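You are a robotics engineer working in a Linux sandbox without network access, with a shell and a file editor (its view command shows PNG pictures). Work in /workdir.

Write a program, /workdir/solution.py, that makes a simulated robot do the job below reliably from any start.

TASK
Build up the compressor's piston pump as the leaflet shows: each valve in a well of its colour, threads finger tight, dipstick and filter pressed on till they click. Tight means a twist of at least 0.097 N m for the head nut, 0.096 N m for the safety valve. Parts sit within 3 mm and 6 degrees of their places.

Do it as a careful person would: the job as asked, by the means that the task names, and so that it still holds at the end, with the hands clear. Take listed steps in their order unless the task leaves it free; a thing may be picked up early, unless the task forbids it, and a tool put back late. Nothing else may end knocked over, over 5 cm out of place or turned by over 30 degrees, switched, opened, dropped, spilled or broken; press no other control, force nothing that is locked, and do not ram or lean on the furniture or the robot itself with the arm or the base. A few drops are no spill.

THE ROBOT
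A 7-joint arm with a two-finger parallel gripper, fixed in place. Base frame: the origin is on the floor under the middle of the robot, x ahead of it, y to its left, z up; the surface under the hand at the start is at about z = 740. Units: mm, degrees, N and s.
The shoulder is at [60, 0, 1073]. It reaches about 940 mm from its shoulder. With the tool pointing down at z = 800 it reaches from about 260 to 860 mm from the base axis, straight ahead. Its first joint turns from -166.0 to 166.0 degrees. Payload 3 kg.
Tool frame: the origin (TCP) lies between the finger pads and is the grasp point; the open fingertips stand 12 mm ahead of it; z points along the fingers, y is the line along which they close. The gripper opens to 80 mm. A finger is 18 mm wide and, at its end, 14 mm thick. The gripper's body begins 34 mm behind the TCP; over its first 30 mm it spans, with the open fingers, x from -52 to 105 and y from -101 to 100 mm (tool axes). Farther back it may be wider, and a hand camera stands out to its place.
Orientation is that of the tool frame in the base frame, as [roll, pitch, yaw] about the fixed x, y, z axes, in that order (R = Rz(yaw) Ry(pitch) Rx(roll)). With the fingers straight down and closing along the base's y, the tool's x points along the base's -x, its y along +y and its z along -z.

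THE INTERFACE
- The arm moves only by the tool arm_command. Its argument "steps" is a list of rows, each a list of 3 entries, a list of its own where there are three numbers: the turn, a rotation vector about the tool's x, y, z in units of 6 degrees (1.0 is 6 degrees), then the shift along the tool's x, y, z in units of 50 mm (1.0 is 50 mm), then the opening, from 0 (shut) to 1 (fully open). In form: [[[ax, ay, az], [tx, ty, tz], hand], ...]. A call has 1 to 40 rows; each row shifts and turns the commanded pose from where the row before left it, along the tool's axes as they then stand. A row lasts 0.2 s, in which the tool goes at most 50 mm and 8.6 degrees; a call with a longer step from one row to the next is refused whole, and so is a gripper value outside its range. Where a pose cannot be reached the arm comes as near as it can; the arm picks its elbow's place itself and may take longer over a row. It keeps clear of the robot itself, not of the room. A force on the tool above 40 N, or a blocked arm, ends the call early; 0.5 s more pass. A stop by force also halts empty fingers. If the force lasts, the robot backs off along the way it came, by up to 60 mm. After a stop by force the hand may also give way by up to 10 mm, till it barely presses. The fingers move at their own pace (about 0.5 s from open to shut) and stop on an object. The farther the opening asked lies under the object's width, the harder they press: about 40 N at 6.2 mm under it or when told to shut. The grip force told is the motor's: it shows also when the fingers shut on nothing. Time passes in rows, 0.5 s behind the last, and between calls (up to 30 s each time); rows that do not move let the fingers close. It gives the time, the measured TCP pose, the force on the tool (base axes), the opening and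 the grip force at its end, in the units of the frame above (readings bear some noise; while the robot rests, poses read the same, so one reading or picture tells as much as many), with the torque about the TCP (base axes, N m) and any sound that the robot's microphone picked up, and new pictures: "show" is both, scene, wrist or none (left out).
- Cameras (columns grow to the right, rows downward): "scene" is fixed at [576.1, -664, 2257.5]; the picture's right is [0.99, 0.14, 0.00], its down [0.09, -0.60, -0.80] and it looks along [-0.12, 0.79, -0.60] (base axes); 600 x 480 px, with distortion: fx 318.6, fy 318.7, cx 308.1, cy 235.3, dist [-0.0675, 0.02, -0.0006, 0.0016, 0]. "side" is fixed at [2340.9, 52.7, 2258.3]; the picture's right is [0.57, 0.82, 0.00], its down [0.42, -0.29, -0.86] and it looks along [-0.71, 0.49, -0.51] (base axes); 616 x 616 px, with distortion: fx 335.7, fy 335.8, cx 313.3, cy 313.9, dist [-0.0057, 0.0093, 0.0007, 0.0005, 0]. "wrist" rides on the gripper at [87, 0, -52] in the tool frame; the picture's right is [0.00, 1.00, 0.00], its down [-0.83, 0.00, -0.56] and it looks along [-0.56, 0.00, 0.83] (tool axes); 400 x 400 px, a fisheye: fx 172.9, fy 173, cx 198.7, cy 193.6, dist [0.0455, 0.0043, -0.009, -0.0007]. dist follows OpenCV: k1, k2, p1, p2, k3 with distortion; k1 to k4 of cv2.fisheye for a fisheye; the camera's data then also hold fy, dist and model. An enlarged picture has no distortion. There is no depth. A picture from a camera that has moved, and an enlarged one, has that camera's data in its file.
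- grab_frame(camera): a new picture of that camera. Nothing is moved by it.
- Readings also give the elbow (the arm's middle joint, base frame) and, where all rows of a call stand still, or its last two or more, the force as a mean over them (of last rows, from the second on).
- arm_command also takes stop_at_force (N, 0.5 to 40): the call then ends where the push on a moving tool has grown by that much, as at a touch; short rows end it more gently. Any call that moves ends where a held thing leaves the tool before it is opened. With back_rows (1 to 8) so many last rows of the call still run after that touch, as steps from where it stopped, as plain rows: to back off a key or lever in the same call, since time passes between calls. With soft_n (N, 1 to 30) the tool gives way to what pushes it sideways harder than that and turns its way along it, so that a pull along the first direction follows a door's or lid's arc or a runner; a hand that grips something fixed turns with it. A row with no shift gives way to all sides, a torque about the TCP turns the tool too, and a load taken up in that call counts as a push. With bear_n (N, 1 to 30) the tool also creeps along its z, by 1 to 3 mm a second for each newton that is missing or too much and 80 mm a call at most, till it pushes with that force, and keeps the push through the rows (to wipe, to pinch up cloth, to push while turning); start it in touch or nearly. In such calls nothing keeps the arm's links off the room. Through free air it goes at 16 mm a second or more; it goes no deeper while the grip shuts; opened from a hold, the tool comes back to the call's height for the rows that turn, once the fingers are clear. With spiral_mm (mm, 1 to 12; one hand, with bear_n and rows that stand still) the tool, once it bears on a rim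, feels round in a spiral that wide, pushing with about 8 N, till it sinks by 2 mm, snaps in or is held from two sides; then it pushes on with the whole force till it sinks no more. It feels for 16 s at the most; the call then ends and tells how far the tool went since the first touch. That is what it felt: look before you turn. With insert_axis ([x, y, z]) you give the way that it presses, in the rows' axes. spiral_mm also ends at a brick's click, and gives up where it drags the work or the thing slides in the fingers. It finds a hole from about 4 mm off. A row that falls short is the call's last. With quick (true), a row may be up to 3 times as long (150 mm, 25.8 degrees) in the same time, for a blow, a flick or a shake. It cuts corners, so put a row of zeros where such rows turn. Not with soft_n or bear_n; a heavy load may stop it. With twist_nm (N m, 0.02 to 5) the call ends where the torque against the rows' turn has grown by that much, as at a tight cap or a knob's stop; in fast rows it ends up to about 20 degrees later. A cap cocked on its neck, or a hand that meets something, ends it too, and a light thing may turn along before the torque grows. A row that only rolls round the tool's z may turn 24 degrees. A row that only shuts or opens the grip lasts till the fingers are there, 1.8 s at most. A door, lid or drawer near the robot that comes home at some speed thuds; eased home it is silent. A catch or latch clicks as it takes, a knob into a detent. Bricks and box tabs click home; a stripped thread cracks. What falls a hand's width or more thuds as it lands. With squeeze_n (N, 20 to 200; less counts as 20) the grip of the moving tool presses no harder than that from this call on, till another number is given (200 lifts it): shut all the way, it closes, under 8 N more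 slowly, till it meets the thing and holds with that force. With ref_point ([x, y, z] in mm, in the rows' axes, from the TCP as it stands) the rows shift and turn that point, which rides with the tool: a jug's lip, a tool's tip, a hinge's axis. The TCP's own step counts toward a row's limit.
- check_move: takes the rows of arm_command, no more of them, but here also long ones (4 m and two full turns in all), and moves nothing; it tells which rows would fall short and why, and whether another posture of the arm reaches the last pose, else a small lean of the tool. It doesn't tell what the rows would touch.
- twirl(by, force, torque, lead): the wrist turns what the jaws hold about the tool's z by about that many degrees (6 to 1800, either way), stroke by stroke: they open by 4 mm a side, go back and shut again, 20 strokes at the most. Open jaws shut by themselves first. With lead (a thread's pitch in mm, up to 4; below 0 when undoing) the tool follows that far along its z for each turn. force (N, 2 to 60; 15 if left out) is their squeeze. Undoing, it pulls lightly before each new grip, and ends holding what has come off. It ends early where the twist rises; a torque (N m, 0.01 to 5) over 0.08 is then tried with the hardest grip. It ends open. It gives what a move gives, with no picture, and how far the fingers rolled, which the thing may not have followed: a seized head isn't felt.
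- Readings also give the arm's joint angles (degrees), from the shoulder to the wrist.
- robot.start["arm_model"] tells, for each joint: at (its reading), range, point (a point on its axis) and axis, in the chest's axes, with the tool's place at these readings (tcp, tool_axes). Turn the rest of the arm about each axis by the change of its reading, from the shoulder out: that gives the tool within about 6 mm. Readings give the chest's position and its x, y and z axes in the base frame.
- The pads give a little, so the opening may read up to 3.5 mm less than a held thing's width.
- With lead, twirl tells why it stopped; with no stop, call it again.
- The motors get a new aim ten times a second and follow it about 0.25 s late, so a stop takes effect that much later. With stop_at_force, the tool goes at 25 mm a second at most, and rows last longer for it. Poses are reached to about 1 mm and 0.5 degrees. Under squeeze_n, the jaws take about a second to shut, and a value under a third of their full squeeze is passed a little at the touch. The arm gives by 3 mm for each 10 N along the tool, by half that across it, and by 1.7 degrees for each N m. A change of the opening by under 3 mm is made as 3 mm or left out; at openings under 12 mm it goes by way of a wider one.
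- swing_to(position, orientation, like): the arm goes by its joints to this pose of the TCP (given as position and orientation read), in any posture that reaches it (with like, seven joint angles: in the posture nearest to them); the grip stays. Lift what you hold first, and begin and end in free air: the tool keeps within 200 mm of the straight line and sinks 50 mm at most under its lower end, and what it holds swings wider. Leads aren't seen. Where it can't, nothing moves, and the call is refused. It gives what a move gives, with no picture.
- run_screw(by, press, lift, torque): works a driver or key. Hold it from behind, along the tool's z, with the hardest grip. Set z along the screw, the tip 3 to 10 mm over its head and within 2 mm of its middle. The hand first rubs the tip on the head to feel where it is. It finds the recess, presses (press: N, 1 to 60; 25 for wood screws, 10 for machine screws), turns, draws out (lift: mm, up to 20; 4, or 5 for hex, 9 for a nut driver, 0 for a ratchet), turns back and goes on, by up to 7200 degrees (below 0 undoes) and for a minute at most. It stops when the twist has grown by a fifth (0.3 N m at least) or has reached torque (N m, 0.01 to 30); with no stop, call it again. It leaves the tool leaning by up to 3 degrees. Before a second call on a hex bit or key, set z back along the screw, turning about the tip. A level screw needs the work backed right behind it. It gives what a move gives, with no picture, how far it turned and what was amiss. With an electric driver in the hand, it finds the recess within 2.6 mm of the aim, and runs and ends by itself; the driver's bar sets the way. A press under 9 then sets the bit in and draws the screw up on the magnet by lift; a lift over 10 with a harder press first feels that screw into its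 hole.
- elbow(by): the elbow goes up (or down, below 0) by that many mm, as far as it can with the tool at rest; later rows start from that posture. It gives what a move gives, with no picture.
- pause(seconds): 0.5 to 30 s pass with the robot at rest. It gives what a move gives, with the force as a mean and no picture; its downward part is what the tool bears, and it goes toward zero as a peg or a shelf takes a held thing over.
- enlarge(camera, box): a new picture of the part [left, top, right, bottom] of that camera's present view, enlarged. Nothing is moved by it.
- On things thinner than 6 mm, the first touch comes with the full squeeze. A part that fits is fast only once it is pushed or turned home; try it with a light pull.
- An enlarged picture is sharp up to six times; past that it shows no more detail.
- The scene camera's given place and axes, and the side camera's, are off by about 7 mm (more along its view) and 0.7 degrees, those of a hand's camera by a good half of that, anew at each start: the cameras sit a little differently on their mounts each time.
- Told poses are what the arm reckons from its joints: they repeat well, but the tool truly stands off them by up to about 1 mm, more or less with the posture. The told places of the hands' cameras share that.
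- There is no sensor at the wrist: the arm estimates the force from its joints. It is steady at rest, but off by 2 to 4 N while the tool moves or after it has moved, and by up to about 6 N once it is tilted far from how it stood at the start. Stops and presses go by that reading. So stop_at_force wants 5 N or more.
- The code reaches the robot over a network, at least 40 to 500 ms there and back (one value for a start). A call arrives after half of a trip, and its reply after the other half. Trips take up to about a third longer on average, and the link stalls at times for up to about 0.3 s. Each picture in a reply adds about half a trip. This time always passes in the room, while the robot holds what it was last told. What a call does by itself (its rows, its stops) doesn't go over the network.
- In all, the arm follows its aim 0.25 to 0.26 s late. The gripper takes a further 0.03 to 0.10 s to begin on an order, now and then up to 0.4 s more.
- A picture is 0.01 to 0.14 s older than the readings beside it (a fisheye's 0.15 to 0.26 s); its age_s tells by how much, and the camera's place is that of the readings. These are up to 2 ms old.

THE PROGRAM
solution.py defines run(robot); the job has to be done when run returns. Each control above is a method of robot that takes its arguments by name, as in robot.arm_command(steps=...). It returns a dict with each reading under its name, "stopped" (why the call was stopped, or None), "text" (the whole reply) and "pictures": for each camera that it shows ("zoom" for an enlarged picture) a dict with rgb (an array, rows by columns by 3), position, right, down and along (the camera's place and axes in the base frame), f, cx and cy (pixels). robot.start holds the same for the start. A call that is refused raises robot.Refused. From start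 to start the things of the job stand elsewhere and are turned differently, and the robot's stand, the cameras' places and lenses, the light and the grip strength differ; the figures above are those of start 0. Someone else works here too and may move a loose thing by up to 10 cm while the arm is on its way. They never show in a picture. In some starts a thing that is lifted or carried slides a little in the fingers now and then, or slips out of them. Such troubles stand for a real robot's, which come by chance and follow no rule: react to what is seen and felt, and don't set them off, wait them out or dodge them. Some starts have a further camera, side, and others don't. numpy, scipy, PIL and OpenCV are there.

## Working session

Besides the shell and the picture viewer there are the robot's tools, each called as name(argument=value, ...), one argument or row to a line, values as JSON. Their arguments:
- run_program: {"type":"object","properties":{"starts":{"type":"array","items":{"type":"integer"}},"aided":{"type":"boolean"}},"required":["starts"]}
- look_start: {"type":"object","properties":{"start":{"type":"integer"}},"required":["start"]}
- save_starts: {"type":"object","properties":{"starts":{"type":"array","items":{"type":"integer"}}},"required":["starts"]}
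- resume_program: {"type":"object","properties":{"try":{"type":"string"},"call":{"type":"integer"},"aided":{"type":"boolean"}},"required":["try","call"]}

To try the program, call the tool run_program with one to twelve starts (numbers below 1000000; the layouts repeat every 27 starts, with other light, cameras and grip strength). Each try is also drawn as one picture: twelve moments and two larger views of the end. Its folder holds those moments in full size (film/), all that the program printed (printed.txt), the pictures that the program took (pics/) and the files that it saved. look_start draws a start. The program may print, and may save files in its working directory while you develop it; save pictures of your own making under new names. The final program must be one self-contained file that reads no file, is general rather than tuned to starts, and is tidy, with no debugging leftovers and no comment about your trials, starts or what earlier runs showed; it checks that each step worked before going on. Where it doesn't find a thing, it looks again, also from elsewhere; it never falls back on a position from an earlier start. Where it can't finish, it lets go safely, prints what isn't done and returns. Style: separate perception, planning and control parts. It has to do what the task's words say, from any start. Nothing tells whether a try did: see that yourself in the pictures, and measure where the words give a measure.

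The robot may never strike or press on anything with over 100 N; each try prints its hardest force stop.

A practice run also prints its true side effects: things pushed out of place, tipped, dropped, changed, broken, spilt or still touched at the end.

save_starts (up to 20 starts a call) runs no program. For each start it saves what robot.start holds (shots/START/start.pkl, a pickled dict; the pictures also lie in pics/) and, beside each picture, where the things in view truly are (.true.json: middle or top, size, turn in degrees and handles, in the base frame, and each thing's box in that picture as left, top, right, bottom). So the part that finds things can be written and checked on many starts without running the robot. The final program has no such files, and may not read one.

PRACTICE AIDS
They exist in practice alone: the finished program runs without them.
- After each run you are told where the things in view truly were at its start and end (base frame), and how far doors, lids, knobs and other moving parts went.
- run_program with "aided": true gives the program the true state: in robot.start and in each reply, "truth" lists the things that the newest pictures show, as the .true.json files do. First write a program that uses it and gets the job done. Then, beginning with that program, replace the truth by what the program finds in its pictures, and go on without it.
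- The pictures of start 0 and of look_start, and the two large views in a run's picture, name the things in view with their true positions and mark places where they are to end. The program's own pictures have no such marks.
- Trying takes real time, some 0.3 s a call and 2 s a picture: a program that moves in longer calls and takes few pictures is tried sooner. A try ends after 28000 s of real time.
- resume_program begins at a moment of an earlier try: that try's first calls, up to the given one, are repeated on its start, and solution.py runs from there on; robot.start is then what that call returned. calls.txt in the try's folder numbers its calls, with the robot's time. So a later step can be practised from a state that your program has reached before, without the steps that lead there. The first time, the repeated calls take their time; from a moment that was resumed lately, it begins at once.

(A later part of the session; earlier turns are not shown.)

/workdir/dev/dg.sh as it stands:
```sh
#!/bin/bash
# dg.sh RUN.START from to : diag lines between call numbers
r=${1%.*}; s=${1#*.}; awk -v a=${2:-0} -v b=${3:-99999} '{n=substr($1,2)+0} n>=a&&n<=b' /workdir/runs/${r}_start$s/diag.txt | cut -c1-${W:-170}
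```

run_program(
  starts=[78,95,64,65,67,71,73,74,75,76,77,79],
  aided=true,
)

```text
start 78: the program ran to its end; ended at 1567 s after 749 calls; force stops 0; side effects: none; picture: runs/050_start78/film.png
truly, at the start (base frame, mm): copper gasket middle [383.0, 242.0, 755.0], turned -45.0 degrees; valve plate middle [573.0, 412.0, 745.0], turned -160.0 degrees; delivery valve middle [587.0, 102.0, 747.0], turned -41.0 degrees; delivery valve middle [697.0, -84.0, 747.0], turned -13.0 degrees; intake valve middle [821.0, -164.0, 747.0], turned 166.0 degrees; intake valve middle [614.0, 41.0, 747.0], turned 175.0 degrees; head gasket middle [451.0, 310.0, 755.0], turned -45.0 degrees; cylinder head middle [808.0, 1.0, 767.0], turned 157.0 degrees; pleated element middle [932.0, 104.0, 751.0], turned 61.0 degrees; head nut middle [710.0, -29.0, 745.0], turned -20.0 degrees; head nut middle [270.0, 294.0, 745.0], turned -12.0 degrees; head nut middle [614.0, -13.0, 745.0], turned -107.0 degrees; pump dipstick middle [539.0, 22.0, 750.0], turned -82.0 degrees; safety valve middle [311.0, 407.0, 793.0], turned -25.0 degrees; filter base middle [836.0, -243.0, 749.0], turned -62.0 degrees; filter cover middle [917.0, -139.0, 754.0], turned 54.0 degrees
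truly, at the end (base frame, mm): copper gasket middle [672.0, 176.0, 853.0], turned -45.0 degrees; valve plate middle [672.0, 176.0, 858.0], turned -45.0 degrees; delivery valve middle [678.0, 153.0, 864.0], turned -40.0 degrees; delivery valve middle [649.0, 181.0, 864.0], turned -18.0 degrees; intake valve middle [667.0, 200.0, 864.0], turned -156.0 degrees; intake valve middle [695.0, 171.0, 864.0], turned -137.0 degrees; head gasket middle [672.0, 176.0, 864.0], turned -45.0 degrees; cylinder head middle [672.0, 176.0, 892.0], turned -45.0 degrees; pleated element middle [660.0, 188.0, 923.0], turned 96.0 degrees; head nut middle [649.0, 226.0, 896.0], turned 85.0 degrees; head nut middle [619.0, 203.0, 896.0], turned 51.0 degrees; head nut middle [698.0, 124.0, 896.0], turned -23.0 degrees; head nut middle [721.0, 154.0, 896.0], turned -36.0 degrees; pump dipstick middle [740.0, 108.0, 798.0], turned -79.0 degrees; safety valve middle [689.0, 159.0, 918.0], turned 56.0 degrees; filter base middle [660.0, 189.0, 916.0], turned 42.0 degrees
The filter base: it has to be taken another way.
The filter element: it cannot be made out between the fingers.
The filter cover: it is not where it was.
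The head nut: it is not where it was.
cpu 125 s, 749 calls

start 95: the program ran to its end; ended at 1822 s after 719 calls; force stops 0; side effects: none; picture: runs/050_start95/film.png
truly, at the start (base frame, mm): copper gasket middle [311.0, 494.0, 755.0], turned -97.0 degrees; valve plate middle [553.0, 720.0, 745.0], turned 10.0 degrees; delivery valve middle [298.0, -22.0, 747.0], turned -120.0 degrees; delivery valve middle [633.0, -120.0, 747.0], turned 165.0 degrees; intake valve middle [289.0, 54.0, 747.0], turned -126.0 degrees; intake valve middle [553.0, -267.0, 747.0], turned 6.0 degrees; head gasket middle [407.0, 482.0, 755.0], turned -97.0 degrees; cylinder head middle [344.0, 211.0, 767.0], turned -27.0 degrees; pleated element middle [381.0, -177.0, 751.0], turned -35.0 degrees; head nut middle [505.0, -41.0, 745.0], turned 89.0 degrees; head nut middle [581.0, 59.0, 745.0], turned 122.0 degrees; pump dipstick middle [335.0, 661.0, 750.0], turned 157.0 degrees; safety valve middle [506.0, 620.0, 793.0], turned -79.0 degrees; filter base middle [666.0, 205.0, 749.0], turned 178.0 degrees; filter cover middle [565.0, -99.0, 754.0], turned -83.0 degrees
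truly, at the end (base frame, mm): copper gasket middle [501.0, 200.0, 853.0], turned -90.0 degrees; valve plate middle [500.0, 199.0, 859.0], turned -90.0 degrees; delivery valve middle [488.0, 220.0, 864.0], turned -129.0 degrees; delivery valve middle [488.0, 180.0, 864.0], turned 171.0 degrees; intake valve middle [513.0, 220.0, 864.0], turned -82.0 degrees; intake valve middle [513.0, 180.0, 864.0], turned 58.0 degrees; head gasket middle [500.0, 200.0, 864.0], turned -90.0 degrees; cylinder head middle [500.0, 200.0, 892.0], turned -90.0 degrees; pleated element middle [500.0, 217.0, 923.0], turned 24.0 degrees; head nut middle [519.0, 149.0, 896.0], turned -104.0 degrees; head nut middle [481.0, 256.0, 896.0], turned -116.0 degrees; head nut middle [481.0, 144.0, 896.0], turned -48.0 degrees; pump dipstick middle [500.0, 103.0, 798.0], turned -102.0 degrees; safety valve middle [500.0, 176.0, 918.0], turned 45.0 degrees; filter base middle [500.0, 217.0, 916.0], turned -135.0 degrees; filter cover middle [500.0, 217.0, 926.0], turned -38.0 degrees
The valve plate: it slipped out of the fingers.
The safety valve: it is not where it was.
cpu 232 s, 719 calls

start 64: the program ran to its end; ended at 1464 s after 768 calls; force stops 0; side effects: none; picture: runs/050_start64/film.png
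truly, at the start (base frame, mm): copper gasket middle [45.0, 535.0, 755.0], turned -52.0 degrees; valve plate middle [209.0, 713.0, 745.0], turned -20.0 degrees; delivery valve middle [252.0, 425.0, 747.0], turned 12.0 degrees; delivery valve middle [501.0, 166.0, 747.0], turned -165.0 degrees; intake valve middle [450.0, 97.0, 747.0], turned -143.0 degrees; intake valve middle [293.0, 391.0, 747.0], turned 115.0 degrees; head gasket middle [121.0, 594.0, 755.0], turned -52.0 degrees; cylinder head middle [434.0, 275.0, 767.0], turned -100.0 degrees; pleated element middle [680.0, 198.0, 751.0], turned 39.0 degrees; head nut middle [206.0, 477.0, 745.0], turned 33.0 degrees; head nut middle [457.0, 148.0, 745.0], turned 67.0 degrees; head nut middle [213.0, 530.0, 745.0], turned 63.0 degrees; head nut middle [343.0, 657.0, 745.0], turned 30.0 degrees; pump dipstick middle [21.0, 735.0, 750.0], turned -69.0 degrees; safety valve middle [94.0, 823.0, 793.0], turned -59.0 degrees; filter base middle [518.0, 492.0, 749.0], turned -145.0 degrees
truly, at the end (base frame, mm): copper gasket middle [354.0, 495.0, 853.0], turned -45.0 degrees; valve plate middle [354.0, 495.0, 859.0], turned -45.0 degrees; delivery valve middle [331.0, 501.0, 864.0], turned 34.0 degrees; delivery valve middle [360.0, 472.0, 864.0], turned -143.0 degrees; intake valve middle [349.0, 518.0, 864.0], turned -97.0 degrees; intake valve middle [377.0, 490.0, 864.0], turned 145.0 degrees; head gasket middle [354.0, 495.0, 864.0], turned -45.0 degrees; cylinder head middle [354.0, 494.0, 892.0], turned -45.0 degrees; pleated element middle [343.0, 506.0, 923.0], turned 87.0 degrees; head nut middle [331.0, 544.0, 896.0], turned 129.0 degrees; head nut middle [301.0, 521.0, 896.0], turned -151.0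 degrees; head nut middle [380.0, 442.0, 896.0], turned -139.0 degrees; head nut middle [403.0, 472.0, 896.0], turned 178.0 degrees; pump dipstick middle [422.0, 426.0, 798.0], turned -5.0 degrees; safety valve middle [371.0, 477.0, 918.0], turned -14.0 degrees; filter base middle [342.0, 506.0, 916.0], turned -69.0 degrees
The valve plate: it does not go into its seat.
The valve plate: it is not where it was.
The valve plate: it slipped out of the fingers.
cpu 101 s, 768 calls

start 65: the program ran to its end; ended at 2460 s after 1174 calls; force stops 0; side effects: none; picture: runs/050_start65/film.png
truly, at the start (base frame, mm): copper gasket middle [194.0, 460.0, 755.0], turned -32.0 degrees; valve plate middle [417.0, 637.0, 745.0], turned -172.0 degrees; delivery valve middle [393.0, 267.0, 747.0], turned -67.0 degrees; delivery valve middle [691.0, 197.0, 747.0], turned -4.0 degrees; intake valve middle [525.0, 175.0, 747.0], turned 17.0 degrees; intake valve middle [606.0, 296.0, 747.0], turned -147.0 degrees; head gasket middle [244.0, 542.0, 755.0], turned -32.0 degrees; cylinder head middle [780.0, 307.0, 767.0], turned 45.0 degrees; pleated element middle [586.0, 228.0, 751.0], turned -44.0 degrees; head nut middle [103.0, 537.0, 745.0], turned 20.0 degrees; head nut middle [725.0, 337.0, 745.0], turned -130.0 degrees; pump dipstick middle [279.0, 770.0, 750.0], turned -138.0 degrees; safety valve middle [128.0, 646.0, 793.0], turned -35.0 degrees; filter base middle [497.0, 257.0, 749.0], turned -126.0 degrees; filter cover middle [676.0, 97.0, 754.0], turned -71.0 degrees; gasket rest middle [219.0, 501.0, 747.0], turned -32.0 degrees
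truly, at the end (base frame, mm): copper gasket middle [495.0, 424.0, 853.0], turned -45.0 degrees; valve plate middle [495.0, 425.0, 859.0], turned -45.0 degrees; delivery valve middle [472.0, 430.0, 864.0], turned -76.0 degrees; delivery valve middle [501.0, 402.0, 864.0], turned 15.0 degrees; intake valve middle [518.0, 419.0, 864.0], turned 53.0 degrees; intake valve middle [490.0, 448.0, 864.0], turned -143.0 degrees; head gasket middle [496.0, 424.0, 864.0], turned -45.0 degrees; cylinder head middle [495.0, 425.0, 892.0], turned -45.0 degrees; pleated element middle [586.0, 228.0, 751.0], turned -44.0 degrees; head nut middle [521.0, 371.0, 896.0], turned 73.0 degrees; head nut middle [472.0, 474.0, 896.0], turned -22.0 degrees; head nut middle [442.0, 450.0, 896.0], turned 79.0 degrees; pump dipstick middle [564.0, 356.0, 798.0], turned -32.0 degrees; safety valve middle [128.0, 646.0, 793.0], turned -35.0 degrees; filter base middle [497.0, 257.0, 749.0], turned -126.0 degrees; filter cover middle [676.0, 97.0, 754.0], turned -71.0 degrees
The cylinder head: it slipped out of the fingers.
The head nut: it slipped out of the fingers.
The head nut: it slipped out of the fingers.
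The head nut: it slipped out of the fingers.
The head nut: it is not where it was.
The head nut: it slipped out of the fingers.
The head nut: the hand cannot get at it.
The head nut: the hand cannot get at it.
The head nut: the hand cannot get at it.
The head nut: the hand cannot get at it.
The head nut: the hand cannot get at it.
The head nut: the hand cannot get at it.
The head nut: the hand cannot get at it.
The head nut: the hand cannot get at it.
The head nut: the hand cannot get at it.
Stopped: no head nut was found.
Not done: head nut, safety valve, filter base, filter element, filter cover
cpu 757 s, 1174 calls

start 67: the program ran to its end; ended at 1436 s after 708 calls; force stops 0; side effects: none; picture: runs/050_start67/film.png
truly, at the start (base frame, mm): copper gasket middle [172.0, 641.0, 755.0], turned -30.0 degrees; valve plate middle [392.0, 738.0, 745.0], turned -29.0 degrees; delivery valve middle [597.0, 451.0, 747.0], turned 110.0 degrees; delivery valve middle [630.0, 221.0, 747.0], turned -4.0 degrees; intake valve middle [330.0, 321.0, 747.0], turned -132.0 degrees; intake valve middle [613.0, 308.0, 747.0], turned -72.0 degrees; head gasket middle [219.0, 724.0, 755.0], turned -30.0 degrees; cylinder head middle [521.0, 374.0, 767.0], turned -139.0 degrees; pleated element middle [577.0, 623.0, 751.0], turned 130.0 degrees; head nut middle [150.0, 792.0, 745.0], turned 67.0 degrees; head nut middle [268.0, 541.0, 745.0], turned -59.0 degrees; pump dipstick middle [333.0, 487.0, 750.0], turned -82.0 degrees; safety valve middle [2.0, 715.0, 793.0], turned -43.0 degrees; filter base middle [693.0, 431.0, 749.0], turned 88.0 degrees; filter cover middle [551.0, 272.0, 754.0], turned -144.0 degrees
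truly, at the end (base frame, mm): copper gasket middle [425.0, 565.0, 853.0], turned -45.0 degrees; valve plate middle [425.0, 566.0, 858.0], turned -45.0 degrees; delivery valve middle [402.0, 571.0, 864.0], turned 161.0 degrees; delivery valve middle [430.0, 543.0, 864.0], turned 17.0 degrees; intake valve middle [420.0, 589.0, 864.0], turned -114.0 degrees; intake valve middle [448.0, 561.0, 864.0], turned -48.0 degrees; head gasket middle [425.0, 565.0, 864.0], turned -45.0 degrees; cylinder head middle [425.0, 566.0, 892.0], turned -45.0 degrees; pleated element middle [413.0, 577.0, 923.0], turned -170.0 degrees; head nut middle [474.0, 543.0, 896.0], turned 53.0 degrees; head nut middle [371.0, 592.0, 896.0], turned 94.0 degrees; head nut middle [450.0, 513.0, 896.0], turned 76.0 degrees; pump dipstick middle [493.0, 497.0, 798.0], turned -39.0 degrees; safety valve middle [442.0, 549.0, 918.0], turned 15.0 degrees; filter base middle [413.0, 578.0, 916.0], turned 118.0 degrees; filter cover middle [413.0, 578.0, 926.0], turned -114.0 degrees
The head nut: it has to be taken another way.
cpu 182 s, 708 calls

start 71: the program ran to its end; ended at 1497 s after 647 calls; force stops 1, the hardest at 40 N; side effects: none; picture: runs/050_start71/film.png
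truly, at the start (base frame, mm): copper gasket middle [182.0, 532.0, 755.0], turned -52.0 degrees; valve plate middle [374.0, 618.0, 745.0], turned -54.0 degrees; delivery valve middle [411.0, 255.0, 747.0], turned 161.0 degrees; delivery valve middle [801.0, 252.0, 747.0], turned 174.0 degrees; intake valve middle [461.0, 295.0, 747.0], turned 63.0 degrees; intake valve middle [430.0, 195.0, 747.0], turned 177.0 degrees; head gasket middle [258.0, 590.0, 755.0], turned -52.0 degrees; cylinder head middle [670.0, 318.0, 767.0], turned -87.0 degrees; pleated element middle [576.0, 554.0, 751.0], turned 96.0 degrees; head nut middle [327.0, 330.0, 745.0], turned 99.0 degrees; head nut middle [556.0, 477.0, 745.0], turned 135.0 degrees; head nut middle [688.0, 183.0, 745.0], turned 3.0 degrees; pump dipstick middle [254.0, 393.0, 750.0], turned -175.0 degrees; safety valve middle [211.0, 729.0, 793.0], turned -60.0 degrees; filter base middle [493.0, 219.0, 749.0], turned -136.0 degrees; filter cover middle [686.0, 100.0, 754.0], turned -142.0 degrees
truly, at the end (base frame, mm): copper gasket middle [494.0, 425.0, 853.0], turned -45.0 degrees; valve plate middle [495.0, 425.0, 858.0], turned -45.0 degrees; delivery valve middle [500.0, 402.0, 864.0], turned 164.0 degrees; delivery valve middle [473.0, 430.0, 864.0], turned -165.0 degrees; intake valve middle [518.0, 420.0, 864.0], turned 81.0 degrees; intake valve middle [490.0, 448.0, 864.0], turned -168.0 degrees; head gasket middle [495.0, 424.0, 864.0], turned -45.0 degrees; cylinder head middle [495.0, 424.0, 892.0], turned -45.0 degrees; pleated element middle [483.0, 435.0, 923.0], turned 112.0 degrees; head nut middle [544.0, 402.0, 896.0], turned 171.0 degrees; head nut middle [521.0, 371.0, 896.0], turned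 117.0 degrees; head nut middle [442.0, 450.0, 896.0], turned 141.0 degrees; pump dipstick middle [564.0, 356.0, 798.0], turned -49.0 degrees; safety valve middle [512.0, 407.0, 918.0], turned 15.0 degrees; filter base middle [483.0, 436.0, 916.0], turned -121.0 degrees; filter cover middle [483.0, 436.0, 926.0], turned -110.0 degrees
The head nut: it is not where it was.
cpu 106 s, 647 calls

start 73: the program ran to its end; ended at 1434 s after 707 calls; force stops 0; side effects: none; picture: runs/050_start73/film.png
truly, at the start (base frame, mm): copper gasket middle [232.0, 410.0, 755.0], turned -78.0 degrees; valve plate middle [429.0, 554.0, 745.0], turned 26.0 degrees; delivery valve middle [656.0, 363.0, 747.0], turned -144.0 degrees; delivery valve middle [413.0, 260.0, 747.0], turned 171.0 degrees; intake valve middle [811.0, -85.0, 747.0], turned 148.0 degrees; intake valve middle [739.0, 95.0, 747.0], turned -8.0 degrees; head gasket middle [326.0, 431.0, 755.0], turned -78.0 degrees; cylinder head middle [837.0, 161.0, 767.0], turned 143.0 degrees; pleated element middle [426.0, 126.0, 751.0], turned 143.0 degrees; head nut middle [545.0, 144.0, 745.0], turned -52.0 degrees; head nut middle [694.0, 313.0, 745.0], turned -11.0 degrees; head nut middle [397.0, 306.0, 745.0], turned 179.0 degrees; head nut middle [621.0, 433.0, 745.0], turned -174.0 degrees; pump dipstick middle [447.0, 360.0, 750.0], turned 50.0 degrees; safety valve middle [323.0, 598.0, 793.0], turned -50.0 degrees; filter base middle [754.0, -153.0, 749.0], turned 62.0 degrees
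truly, at the end (base frame, mm): copper gasket middle [566.0, 283.0, 853.0], turned -45.0 degrees; valve plate middle [566.0, 283.0, 859.0], turned -45.0 degrees; head gasket middle [566.0, 282.0, 864.0], turned -45.0 degrees; cylinder head middle [565.0, 283.0, 892.0], turned -45.0 degrees; pleated element middle [554.0, 295.0, 923.0], turned 157.0 degrees; head nut middle [592.0, 230.0, 896.0], turned 39.0 degrees; head nut middle [513.0, 309.0, 896.0], turned -172.0 degrees; head nut middle [543.0, 332.0, 896.0], turned -79.0 degrees; head nut middle [615.0, 260.0, 896.0], turned -152.0 degrees; pump dipstick middle [634.0, 214.0, 798.0], turned -92.0 degrees; safety valve middle [582.0, 266.0, 918.0], turned 5.0 degrees; filter base middle [553.0, 295.0, 916.0], turned 122.0 degrees; filter cover middle [553.0, 295.0, 926.0], turned -7.0 degrees; leaflet middle [741.0, 565.0, 873.0], turned -46.0 degrees; gasket rest middle [279.0, 421.0, 747.0], turned -78.0 degrees
The dipstick: it slipped out of the fingers.
The head nut: it slipped out of the fingers.
The blue valve: it slipped out of the fingers.
cpu 98 s, 707 calls

start 74: the program ran to its end; ended at 1229 s after 650 calls; force stops 0; side effects: none; picture: runs/050_start74/film.png
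truly, at the start (base frame, mm): copper gasket middle [63.0, 574.0, 755.0], turned -49.0 degrees; valve plate middle [352.0, 659.0, 745.0], turned 145.0 degrees; delivery valve middle [251.0, 386.0, 747.0], turned 107.0 degrees; delivery valve middle [482.0, 572.0, 747.0], turned -151.0 degrees; intake valve middle [575.0, 66.0, 747.0], turned 123.0 degrees; intake valve middle [640.0, 381.0, 747.0], turned -53.0 degrees; head gasket middle [135.0, 637.0, 755.0], turned -49.0 degrees; cylinder head middle [602.0, 283.0, 767.0], turned 138.0 degrees; pleated element middle [466.0, 273.0, 751.0], turned 33.0 degrees; head nut middle [197.0, 452.0, 745.0], turned 117.0 degrees; safety valve middle [16.0, 764.0, 793.0], turned -31.0 degrees; filter base middle [280.0, 320.0, 749.0], turned -83.0 degrees; filter cover middle [647.0, 143.0, 754.0], turned 152.0 degrees
truly, at the end (base frame, mm): copper gasket middle [353.0, 495.0, 853.0], turned -45.0 degrees; valve plate middle [353.0, 496.0, 859.0], turned -45.0 degrees; delivery valve middle [358.0, 473.0, 864.0], turned 97.0 degrees; delivery valve middle [330.0, 501.0, 864.0], turned -85.0 degrees; intake valve middle [375.0, 491.0, 864.0], turned 165.0 degrees; intake valve middle [348.0, 519.0, 864.0], turned -20.0 degrees; head gasket middle [353.0, 495.0, 864.0], turned -45.0 degrees; cylinder head middle [353.0, 496.0, 892.0], turned -45.0 degrees; pleated element middle [340.0, 508.0, 923.0], turned 64.0 degrees; head nut middle [380.0, 442.0, 896.0], turned 23.0 degrees; head nut middle [300.0, 521.0, 896.0], turned -139.0 degrees; head nut middle [403.0, 473.0, 896.0], turned 57.0 degrees; pump dipstick middle [422.0, 427.0, 798.0], turned -12.0 degrees; safety valve middle [370.0, 479.0, 918.0], turned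 46.0 degrees; filter base middle [341.0, 508.0, 916.0], turned -83.0 degrees; filter cover middle [341.0, 508.0, 926.0], turned -164.0 degrees
The head nut: it is not where it was.
cpu 89 s, 650 calls

start 75: the program ran to its end; ended at 1447 s after 633 calls; force stops 0; side effects: none; picture: runs/050_start75/film.png
truly, at the start (base frame, mm): copper gasket middle [8.0, 589.0, 755.0], turned -57.0 degrees; valve plate middle [132.0, 769.0, 745.0], turned 142.0 degrees; delivery valve middle [444.0, 412.0, 747.0], turned 151.0 degrees; delivery valve middle [611.0, 284.0, 747.0], turned -88.0 degrees; intake valve middle [456.0, 119.0, 747.0], turned -10.0 degrees; intake valve middle [255.0, 319.0, 747.0], turned 148.0 degrees; head gasket middle [88.0, 642.0, 755.0], turned -57.0 degrees; cylinder head middle [459.0, 282.0, 767.0], turned -178.0 degrees; pleated element middle [188.0, 389.0, 751.0], turned -66.0 degrees; head nut middle [5.0, 491.0, 745.0], turned 34.0 degrees; head nut middle [231.0, 671.0, 745.0], turned -130.0 degrees; head nut middle [298.0, 344.0, 745.0], turned 143.0 degrees; head nut middle [541.0, 477.0, 745.0], turned 130.0 degrees; pump dipstick middle [94.0, 448.0, 750.0], turned -135.0 degrees; safety valve middle [-121.0, 625.0, 793.0], turned -47.0 degrees; filter base middle [349.0, 624.0, 749.0], turned -149.0 degrees
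truly, at the end (base frame, mm): copper gasket middle [283.0, 494.0, 853.0], turned -45.0 degrees; valve plate middle [283.0, 496.0, 858.0], turned -45.0 degrees; delivery valve middle [288.0, 473.0, 864.0], turned 114.0 degrees; delivery valve middle [260.0, 501.0, 864.0], turned -82.0 degrees; intake valve middle [305.0, 491.0, 864.0], turned 71.0 degrees; intake valve middle [278.0, 519.0, 864.0], turned 153.0 degrees; head gasket middle [283.0, 494.0, 864.0], turned -45.0 degrees; cylinder head middle [283.0, 495.0, 892.0], turned -45.0 degrees; pleated element middle [271.0, 506.0, 923.0], turned -52.0 degrees; head nut middle [332.0, 472.0, 896.0], turned -127.0 degrees; head nut middle [230.0, 521.0, 896.0], turned 26.0 degrees; head nut middle [260.0, 544.0, 896.0], turned -160.0 degrees; head nut middle [309.0, 442.0, 896.0], turned -106.0 degrees; pump dipstick middle [351.0, 426.0, 798.0], turned -11.0 degrees; safety valve middle [300.0, 477.0, 918.0], turned 46.0 degrees; filter base middle [271.0, 507.0, 916.0], turned -134.0 degrees
The head nut: it slipped out of the fingers.
cpu 76 s, 633 calls

start 76: the program ran to its end; ended at 2281 s after 1062 calls; force stops 0; side effects: none; picture: runs/050_start76/film.png
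truly, at the start (base frame, mm): copper gasket middle [119.0, 529.0, 755.0], turned -53.0 degrees; valve plate middle [331.0, 626.0, 745.0], turned -3.0 degrees; delivery valve middle [545.0, 122.0, 747.0], turned -85.0 degrees; delivery valve middle [580.0, 91.0, 747.0], turned -80.0 degrees; intake valve middle [476.0, 222.0, 747.0], turned 170.0 degrees; intake valve middle [657.0, 142.0, 747.0], turned 156.0 degrees; head gasket middle [196.0, 586.0, 755.0], turned -53.0 degrees; cylinder head middle [632.0, 351.0, 767.0], turned 66.0 degrees; pleated element middle [635.0, 24.0, 751.0], turned 40.0 degrees; head nut middle [333.0, 324.0, 745.0], turned -71.0 degrees; head nut middle [295.0, 352.0, 745.0], turned 50.0 degrees; head nut middle [209.0, 464.0, 745.0], turned 179.0 degrees; pump dipstick middle [290.0, 448.0, 750.0], turned -163.0 degrees; safety valve middle [88.0, 702.0, 793.0], turned -83.0 degrees; filter base middle [712.0, 271.0, 749.0], turned -3.0 degrees; filter cover middle [744.0, 16.0, 754.0], turned 113.0 degrees
truly, at the end (base frame, mm): copper gasket middle [424.0, 424.0, 853.0], turned -45.0 degrees; valve plate middle [424.0, 424.0, 859.0], turned -45.0 degrees; delivery valve middle [401.0, 429.0, 864.0], turned -64.0 degrees; delivery valve middle [430.0, 401.0, 864.0], turned -88.0 degrees; intake valve middle [419.0, 447.0, 864.0], turned -162.0 degrees; intake valve middle [447.0, 419.0, 864.0], turned -171.0 degrees; head gasket middle [424.0, 424.0, 864.0], turned -45.0 degrees; cylinder head middle [424.0, 424.0, 892.0], turned -45.0 degrees; pleated element middle [412.0, 435.0, 923.0], turned 76.0 degrees; head nut middle [450.0, 371.0, 896.0], turned 81.0 degrees; head nut middle [402.0, 474.0, 896.0], turned 39.0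 degrees; head nut middle [371.0, 450.0, 896.0], turned -140.0 degrees; head nut middle [474.0, 402.0, 896.0], turned 57.0 degrees; pump dipstick middle [493.0, 356.0, 798.0], turned -70.0 degrees; safety valve middle [441.0, 407.0, 918.0], turned 179.0 degrees; filter base middle [412.0, 436.0, 916.0], turned 12.0 degrees
The dipstick: it is not where it was.
The valve plate: something is in the way of the fingers.
The head nut: it slipped out of the fingers.
The head nut: it slipped out of the fingers.
The safety valve: it slipped out of the fingers.
The filter element: it slipped out of the fingers.
cpu 307 s, 1062 calls

start 77: the program ran to its end; ended at 1460 s after 674 calls; force stops 1, the hardest at 40 N; side effects: none; picture: runs/050_start77/film.png
truly, at the start (base frame, mm): copper gasket middle [64.0, 561.0, 755.0], turned -43.0 degrees; valve plate middle [285.0, 670.0, 745.0], turned 30.0 degrees; intake valve middle [327.0, 355.0, 747.0], turned 124.0 degrees; head gasket middle [129.0, 632.0, 755.0], turned -43.0 degrees; cylinder head middle [711.0, 344.0, 767.0], turned 116.0 degrees; pleated element middle [495.0, 70.0, 751.0], turned -149.0 degrees; pump dipstick middle [1.0, 532.0, 750.0], turned -155.0 degrees; safety valve middle [192.0, 704.0, 793.0], turned -45.0 degrees; filter base middle [505.0, 365.0, 749.0], turned 110.0 degrees; filter cover middle [565.0, 135.0, 754.0], turned -176.0 degrees; gasket rest middle [97.0, 596.0, 747.0], turned -43.0 degrees; drilled block middle [213.0, 725.0, 760.0], turned -45.0 degrees
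truly, at the end (base frame, mm): copper gasket middle [354.0, 495.0, 853.0], turned -45.0 degrees; valve plate middle [353.0, 495.0, 858.0], turned -45.0 degrees; head gasket middle [354.0, 494.0, 864.0], turned -45.0 degrees; cylinder head middle [354.0, 496.0, 892.0], turned -45.0 degrees; pleated element middle [342.0, 508.0, 923.0], turned -102.0 degrees; head nut middle [301.0, 521.0, 896.0], turned -88.0 degrees; head nut middle [403.0, 472.0, 896.0], turned 142.0 degrees; head nut middle [380.0, 442.0, 896.0], turned -163.0 degrees; pump dipstick middle [422.0, 426.0, 798.0], turned -62.0 degrees; safety valve middle [371.0, 479.0, 918.0], turned 46.0 degrees; filter base middle [342.0, 508.0, 916.0], turned 125.0 degrees; filter cover middle [342.0, 508.0, 926.0], turned -130.0 degrees; drilled block middle [213.0, 725.0, 760.0], turned -45.0 degrees; leaflet middle [605.0, 689.0, 873.0], turned -40.0 degrees; gasket rest middle [97.0, 596.0, 747.0], turned -43.0 degrees
The blue valve: it is not where it was.
cpu 101 s, 674 calls

start 79: the program ran to its end; ended at 1434 s after 698 calls; force stops 0; side effects: none; picture: runs/050_start79/film.png
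truly, at the start (base frame, mm): copper gasket middle [-10.0, 651.0, 755.0], turned -41.0 degrees; valve plate middle [181.0, 779.0, 745.0], turned -105.0 degrees; delivery valve middle [87.0, 569.0, 747.0], turned 180.0 degrees; delivery valve middle [607.0, 585.0, 747.0], turned -100.0 degrees; intake valve middle [220.0, 401.0, 747.0], turned -118.0 degrees; intake valve middle [354.0, 303.0, 747.0], turned -125.0 degrees; head gasket middle [53.0, 724.0, 755.0], turned -41.0 degrees; cylinder head middle [521.0, 344.0, 767.0], turned 104.0 degrees; pleated element middle [402.0, 395.0, 751.0], turned -155.0 degrees; head nut middle [173.0, 479.0, 745.0], turned -159.0 degrees; head nut middle [382.0, 329.0, 745.0], turned 85.0 degrees; pump dipstick middle [124.0, 628.0, 750.0], turned 56.0 degrees; safety valve middle [-8.0, 823.0, 793.0], turned -49.0 degrees; filter base middle [93.0, 477.0, 749.0], turned 156.0 degrees; filter cover middle [441.0, 511.0, 754.0], turned 6.0 degrees
truly, at the end (base frame, mm): copper gasket middle [283.0, 566.0, 853.0], turned -45.0 degrees; valve plate middle [284.0, 566.0, 858.0], turned -45.0 degrees; delivery valve middle [289.0, 543.0, 864.0], turned 127.0 degrees; delivery valve middle [261.0, 572.0, 864.0], turned -65.0 degrees; intake valve middle [307.0, 561.0, 864.0], turned -126.0 degrees; intake valve middle [279.0, 589.0, 864.0], turned -83.0 degrees; head gasket middle [284.0, 566.0, 864.0], turned -45.0 degrees; cylinder head middle [283.0, 565.0, 892.0], turned -45.0 degrees; pleated element middle [271.0, 577.0, 923.0], turned -125.0 degrees; head nut middle [309.0, 513.0, 896.0], turned -8.0 degrees; head nut middle [230.0, 592.0, 896.0], turned -78.0 degrees; head nut middle [332.0, 543.0, 896.0], turned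 174.0 degrees; pump dipstick middle [351.0, 497.0, 798.0], turned -41.0 degrees; safety valve middle [300.0, 548.0, 918.0], turned -76.0 degrees; filter base middle [271.0, 577.0, 916.0], turned 140.0 degrees; filter cover middle [271.0, 577.0, 926.0], turned -41.0 degrees
cpu 109 s, 698 calls
```

```bash
cd /workdir; W=210 dev/dg.sh 050.65 280 900 | grep -v "seen\|doubt\|held \[\|tight\|host\|inspect" | head -90
```

```text
[283 423s]   stray cylinder head 0.87 [746.7 338.4 767.3] tilt 0 ('true', [746.0, 338.0, 767.0], 0)
[283 423s] searched; lacks ['head nut'] cpu 32
[283 423s] CYLINDER HEAD direct r 766 lean 0 [ 0.  0. 25.] w 56 roll 0 skew 0 rake 0 floor 1.5 cpu 0
[291 446s]     took ag 0.78 off [ 0.1 -0.2  0. ] op 55.9
[291 446s]     way (27, [37, 43, 55, 55, 144, 183, 203, 203, 203]) cpu 0.5
[293 454s]     carried; q [57.1, 19.1, -13.5, 113.5, 6.1, 48.0, 85.1]
[300 463s]     in at [-0.7 -0.1  0.4 -0.1  0.2 -0.2]
[303 467s] HEAD NUT direct r 548 lean 0 [ 0.   0.  13.5] w 13 roll 0 skew 0 rake 0 floor 1.5 cpu 0
[311 481s]     took ag 0.50 off [ 0.7 -0.4  0. ] op 12.5
[311 481s]     way (43, [26, 31, 31, 31, 41, 41, 31, 31, 67, 122, 176, 194, 194, 194, 194]) cpu 0.6
[313 485s]    !! carry Lost('it slipped out of the fingers')
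[314 486s]    lost at [523. 180. 771.] pump frame [ 192. -152.  -82.]
[327 522s]   stray head nut 0.70 [692.  388.8 746.2] tilt 0 ('true', [692.0, 389.0, 745.0], 0)
[335 557s]   stray head nut 0.65 [551.4 144.8 747.6] tilt 90 ('true', [551.0, 145.0, 746.0], 90)
[335 557s] searched; lacks [] cpu 13
[335 557s] HEAD NUT direct r 539 lean 0 [ 0.   0.  13.5] w 13 roll 0 skew 0 rake 0 floor 1.5 cpu 0
[343 576s]     took ag 0.50 off [0.1 0.1 0. ] op 12.5
[343 576s]     way (43, [26, 31, 45, 45, 45, 44, 31, 31, 56, 96, 155, 194, 194, 194, 194]) cpu 0.8
[346 587s]     carried; q [-5.1, 24.7, 46.4, 116.2, -23.9, 48.8, -149.4]
[353 593s]     in at [-0.3 -0.2  7.7  0.   0.1 -0. ]
[380 677s]     screwed
[381 677s] HEAD NUT direct r 476 lean 0 [ 0.   0.  13.5] w 13 roll 0 skew 0 rake 0 floor 1.5 cpu 0
[389 692s]     took ag 0.49 off [0.8 0.  0. ] op 12.5
[389 692s]     way (44, [25, 31, 31, 31, 31, 31, 31, 31, 86, 141, 196, 196, 196, 196, 196]) cpu 0.6
[391 701s]    !! carry Lost('it slipped out of the fingers')
[392 702s]    lost at [366. 367. 937.] pump frame [ -51. -132.   84.]
[410 735s]    turned over -> 90 ('true', [521.0, 371.0, 896.0], 0)
[410 735s]   stray head nut 0.07 [520.  361.9 901. ] tilt 90 ('true', [521.0, 371.0, 896.0], 0)
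[422 760s]    turned over -> 90 ('true', [521.0, 371.0, 896.0], 0)
[422 760s]   stray head nut 0.07 [519.3 362.1 901. ] tilt 90 ('true', [521.0, 371.0, 896.0], 0)
[446 788s]   stray head nut 0.36 [1149.5 -315.4  745.5] tilt 0 ('true', [692.0, 389.0, 745.0], 0)
[446 788s] searched; lacks [] cpu 27
[446 788s] HEAD NUT direct r 742 lean 0 [ 0.   0.  13.5] w 13 roll 0 skew 0 rake 0 floor 1.5 cpu 0
[453 808s]     took ag 0.49 off [ 0.1 -0.1  0. ] op 12.5
[453 808s]     way (32, [26, 79, 125, 135, 140, 135, 153, 208, 208, 208, 208]) cpu 0.5
[455 812s]    !! carry Lost('it slipped out of the fingers')
[456 814s]    lost at [616. 505. 876.] pump frame [ 28. 142.  23.]
[468 854s]   stray head nut 0.70 [562.2 544.6 747.5] tilt 90 ('true', [562.0, 545.0, 746.0], 90)
[468 854s] searched; lacks [] cpu 7
[468 854s] moving head nut r 513 lean 78 [0. 0. 6.] w 13 roll 0 skew -30 rake 0 floor 1.5 cpu 0
[468 854s] HEAD NUT MOVE r 513 lean 78 [0. 0. 6.] w 13 roll 0 skew -30 rake 0 floor 1.5 cpu 0
[476 874s]     took ag 0.84 off [ 0.   0.  -0.2] op 13.7
[476 874s]     way None cpu 0.9
[479 884s]     carried; q [11.0, 23.3, 4.9, 136.1, -153.2, 29.6, -14.7]
[483 891s]     set down [560. 135. 746.] tilt 30
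[483 891s]    lost at [562. 135. 751.] pump frame [ 252. -157. -102.]
[495 926s]   stray head nut 0.71 [560.2 134.5 746.1] tilt 0 ('true', [560.0, 135.0, 745.0], 0)
[495 926s] searched; lacks [] cpu 7
[495 926s] HEAD NUT direct r 518 lean 0 [ 0.   0.  13.5] w 13 roll 0 skew 0 rake 0 floor 1.5 cpu 0
[503 944s]     took ag 0.50 off [ 0.1  0.3 -0. ] op 12.2
[503 944s]     way (50, [27, 32, 32, 41, 41, 32, 32, 32, 32, 50, 105, 160, 196, 196, 196, 196, 196]) cpu 0.6
[506 957s]     carried; q [28.7, 24.4, 22.1, 108.1, -12.4, 50.5, -108.3]
[514 963s]     in at [ 0.2 -0.6  8.8 -0.3  0.1 -0.2]
[545 1054s]     screwed
[546 1054s] moving head nut r 736 lean 78 [0. 0. 6.] w 13 roll 0 skew 30 rake 0 floor 1.5 cpu 1
[546 1054s] HEAD NUT MOVE r 736 lean 78 [0. 0. 6.] w 13 roll 0 skew 30 rake 0 floor 1.5 cpu 1
[550 1064s]    !! take Missing('it is not where it was')
[550 1064s]    lost at [562. 545. 748.] pump frame [ -38.  132. -105.]
[562 1104s]   stray head nut 0.60 [587.4 590.5 747. ] tilt 90 ('true', [587.0, 591.0, 746.0], 90)
[562 1104s] searched; lacks [] cpu 7
[562 1104s] moving head nut r 787 None cpu 2
[562 1104s] moving head nut r 1134 None cpu 48
[562 1104s] NUDGE ('top', array([-1., -1., 21.]), 8, array([-129.,   11.,    0.])) cpu 17
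[571 1161s]     dragged [([-2.0, -1.0, 6.0], ''), ([2.0, 1.0, -2.0], ''), ([1.0, 1.0, -1.0], '')]
[571 1161s]    lost at [497. 599. 747.] pump frame [-122.  124. -106.]
[583 1202s]   stray head nut 0.63 [563.5 596.1 746. ] tilt 0 ('true', [563.0, 596.0, 745.0], 0)
[583 1202s] searched; lacks [] cpu 7
[583 1202s] moving head nut r 780 lean 6 [0. 0. 6.] w 13 roll 0 skew -15 rake 0 floor 1.5 cpu 4
[583 1202s] HEAD NUT MOVE r 780 lean 6 [0. 0. 6.] w 13 roll 0 skew -15 rake 0 floor 1.5 cpu 5
[591 1226s]     took ag 0.45 off [ 0.2 -0.2  0. ] op 12.5
[591 1226s]     way (23, [27, 34, 33, 33, 33, 33, 33, 33]) cpu 0.5
[593 1231s]    !! carry Lost('it slipped out of the fingers')
[594 1232s]    lost at [378. 668. 774.] pump frame [-256.   90.  -79.]
[606 1272s]   stray head nut 0.74 [410.4 653.3 745.5] tilt 0 ('true', [410.0, 654.0, 745.0], 0)
[606 1272s] searched; lacks [] cpu 7
[606 1272s] HEAD NUT direct r 741 lean 0 [ 0.   0.  13.5] w 13 roll 0 skew 0 rake 0 floor 1.5 cpu 0
[614 1291s]     took ag 0.54 off [ 0.8 -0.2  0. ] op 12.5
[614 1291s]     way (40, [26, 31, 31, 31, 31, 31, 67, 123, 178, 196, 196, 196, 196, 196]) cpu 0.6
[617 1301s]     carried; q [23.6, 18.6, 27.2, 117.5, -12.0, 46.0, -156.8]
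[625 1308s]     in at [ 0.1 -0.7  8.8  0.1 -0.   0.1]
[652 1393s]     screwed
[653 1393s] moving head nut r 1134 None cpu 50
[653 1393s] NUDGE None cpu 0
[653 1393s]    !! fit Missing('the hand cannot get at it')
[653 1393s]    lost at [1149. -315.  746.] pump frame [ 985.  -60. -107.]
[662 1430s]   stray head nut 0.34 [1149.8 -322.9  745.5] tilt 180 ('true', [521.0, 371.0, 896.0], 0)
[662 1430s]   stray head nut 0.33 [1148.4 -321.9  745.5] tilt 0 ('true', [521.0, 371.0, 896.0], 0)
[662 1430s]   stray head nut 0.30 [1148.3 -318.9  745.5] tilt 0 ('true', [521.0, 371.0, 896.0], 0)
[668 1442s]   stray head nut 0.40 [1168.7 -372.7  747. ] tilt 90 ('true', [521.0, 371.0, 896.0], 0)
[668 1442s] searched; lacks [] cpu 19
```

```bash
cd /workdir; W=170 dev/dg.sh 050.65 660 1200 | grep "stray\|searched\|lost" | cut -c1-140 | awk 'NR%2==0' | head -50; ls runs/050_start65; grep -n "def _truth" -A8 dev/wrapper.py
```

```text
[662 1430s]   stray head nut 0.33 [1148.4 -321.9  745.5] tilt 0 ('true', [521.0, 371.0, 896.0], 0)
[668 1442s]   stray head nut 0.40 [1168.7 -372.7  747. ] tilt 90 ('true', [521.0, 371.0, 896.0], 0)
[668 1442s]    lost at [1169. -373.  747.] pump frame [1040.  -87. -106.]
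[674 1453s] searched; lacks [] cpu 7
[680 1490s]   stray head nut 0.41 [1151.3 -323.6  745.5] tilt 0 ('true', [521.0, 371.0, 896.0], 0)
[680 1490s] searched; lacks [] cpu 8
[686 1501s]   stray head nut 0.36 [1170.2 -372.9  747. ] tilt 90 ('true', [521.0, 371.0, 896.0], 0)
[686 1501s]   stray head nut 0.33 [1152.9 -335.4  747. ] tilt 90 ('true', [521.0, 371.0, 896.0], 0)
[691 1511s]   stray head nut 0.31 [1148.5 -321.2  745.5] tilt 0 ('true', [521.0, 371.0, 896.0], 0)
[701 1538s]   stray head nut 0.08 [519.4 361.8 901. ] tilt 90 ('true', [521.0, 371.0, 896.0], 0)
[735 1590s]   stray head nut 0.35 [1148.8 -326.4  745.5] tilt 180 ('true', [521.0, 371.0, 896.0], 0)
[735 1590s]   stray head nut 0.35 [1149.4 -323.7  745.5] tilt 180 ('true', [521.0, 371.0, 896.0], 0)
[762 1647s]    lost at [1149. -340.  746.] pump frame [1002.  -77. -107.]
[769 1658s]   stray head nut 0.34 [1150.  -323.8  745.5] tilt 0 ('true', [521.0, 371.0, 896.0], 0)
[776 1670s]   stray head nut 0.35 [1147.3 -331.8  745.5] tilt 180 ('true', [521.0, 371.0, 896.0], 0)
[776 1670s]   stray head nut 0.33 [1147.7 -324.6  745.5] tilt 180 ('true', [521.0, 371.0, 896.0], 0)
[797 1724s]   stray head nut 0.06 [519.1 362.  901. ] tilt 90 ('true', [521.0, 371.0, 896.0], 0)
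[820 1752s]   stray head nut 0.36 [1149.5 -320.9  745.5] tilt 180 ('true', [521.0, 371.0, 896.0], 0)
[849 1810s] searched; lacks [] cpu 50
[854 1844s]   stray head nut 0.35 [1146.2 -328.4  745.5] tilt 180 ('true', [521.0, 371.0, 896.0], 0)
[854 1844s]   stray head nut 0.32 [1154.9 -325.6  747. ] tilt 90 ('true', [521.0, 371.0, 896.0], 0)
[860 1852s] searched; lacks [] cpu 15
[867 1889s]   stray head nut 0.36 [1147.4 -326.5  745.5] tilt 0 ('true', [521.0, 371.0, 896.0], 0)
[867 1889s]   stray head nut 0.33 [1148.9 -323.   745.5] tilt 0 ('true', [521.0, 371.0, 896.0], 0)
[873 1901s]   stray head nut 0.36 [1147.7 -328.5  745.5] tilt 180 ('true', [521.0, 371.0, 896.0], 0)
[884 1930s]   stray head nut 0.09 [520.  361.2 901. ] tilt 90 ('true', [521.0, 371.0, 896.0], 0)
[919 1985s]   stray head nut 0.38 [1151.5 -325.7  745.5] tilt 180 ('true', [521.0, 371.0, 896.0], 0)
[919 1985s]   stray head nut 0.33 [1152.3 -334.   747. ] tilt 90 ('true', [521.0, 371.0, 896.0], 0)
[946 2040s]    lost at [1152. -342.  747.] pump frame [1006.  -77. -106.]
[952 2045s]   stray head nut 0.37 [1149.  -324.5  745.5] tilt 0 ('true', [521.0, 371.0, 896.0], 0)
[959 2055s]   stray head nut 0.35 [1148.6 -329.1  745.5] tilt 180 ('true', [521.0, 371.0, 896.0], 0)
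[959 2055s]   stray head nut 0.33 [1151.4 -335.9  747. ] tilt 90 ('true', [521.0, 371.0, 896.0], 0)
[982 2111s]   stray head nut 0.08 [520.  361.3 901. ] tilt 90 ('true', [521.0, 371.0, 896.0], 0)
[1005 2138s]   stray head nut 0.35 [1148.7 -324.5  745.5] tilt 180 ('true', [521.0, 371.0, 896.0], 0)
[1021 2193s]   stray head nut 0.11 [194.1 516.2 745.6] tilt 93 ('true', [442.0, 450.0, 896.0], 0)
[1042 2232s]    lost at [1147. -328.  746.] pump frame [ 992.  -70. -107.]
[1049 2244s]   stray head nut 0.37 [1150.7 -323.   745.5] tilt 0 ('true', [521.0, 371.0, 896.0], 0)
[1055 2255s]   stray head nut 0.34 [1146.8 -326.7  745.5] tilt 180 ('true', [521.0, 371.0, 896.0], 0)
[1055 2255s]   stray head nut 0.31 [1149.  -323.   745.5] tilt 0 ('true', [521.0, 371.0, 896.0], 0)
[1077 2309s]   stray head nut 0.07 [519.4 361.7 901. ] tilt 90 ('true', [521.0, 371.0, 896.0], 0)
[1099 2336s]   stray head nut 0.38 [1147.5 -319.6  745.5] tilt 180 ('true', [521.0, 371.0, 896.0], 0)
[1126 2390s] searched; lacks ['head nut'] cpu 44
[1147 2409s]   stray head nut 0.35 [1149.  -323.8  745.5] tilt 180 ('true', [521.0, 371.0, 896.0], 0)
[1174 2460s] searched; lacks ['head nut'] cpu 10
calls.txt
diag.txt
film
film.png
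log.pkl
pics
printed.txt
solution.py
65:def _truth(thing):
66-    T=[t for t in getattr(TAP,'last_truth',None) or [] if t['name'].split()[-1]==thing.kind.name.split()[-1]]
67-    t=min(T,key=lambda t:np.linalg.norm(t['centre']-thing.middle),default=None); return t and ('true',t['centre'],t['tilt'])
68-_wrap(Scout,'search',lambda s,r,t,*a,**k:(diag('searched; lacks',[k.name for k in BENCH_KINDS if s.scene.lacks(k)],'cpu %.0f'%t),_tag0('scene',things=[(o.kind.name,o.pose.p,o.pose.R) for o in s.scene.loose]+[('block2',o.pose.p,o.pose.R) for o in s.scene.fixtures if o.shape is BLOCK],pump=(s.scene.pump.pose.p,s.scene.pump.pose.R),bench=np.packbits(s.scene.bench))))
69-def _lean(g): return round(float(Pose(axes=g.pose.R@fingers_down(0).T).tilt))
70-def _g(g): return 'lean %d'%_lean(g),g.pose.p,'w %d roll %d skew %d rake %d floor %.1f'%(g.width,g.roll,g.skew,g.rake,g.floor)
71-_wrap(Planner,'nudging',lambda s,r,t,part:diag('NUDGE',r and ('top' if r.bears else 'side',(r.tool.p-part.middle).round(),round(180-r.tool.tilt),r.shift.round()),'cpu %.0f'%t))
72-_wrap(Hand,'nudge',lambda s,r,t,*a:diag('    dragged',[(np.round(e['reply']['ft_force']).tolist(),(e['reply']['stopped'] or '')[:60]) for e in TAP.log[-4:-1] if 'reply' in e]))
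73-_wrap(Job,'choose',lambda s,r,t,parts,step,seat:r[1] and diag(step.kind.name.upper(),'direct' if r[1].target else 'MOVE','r %.0f'%radius_of(r[0].pose.p),*_g(r[1].grasp),'cpu %.0f'%t))
```

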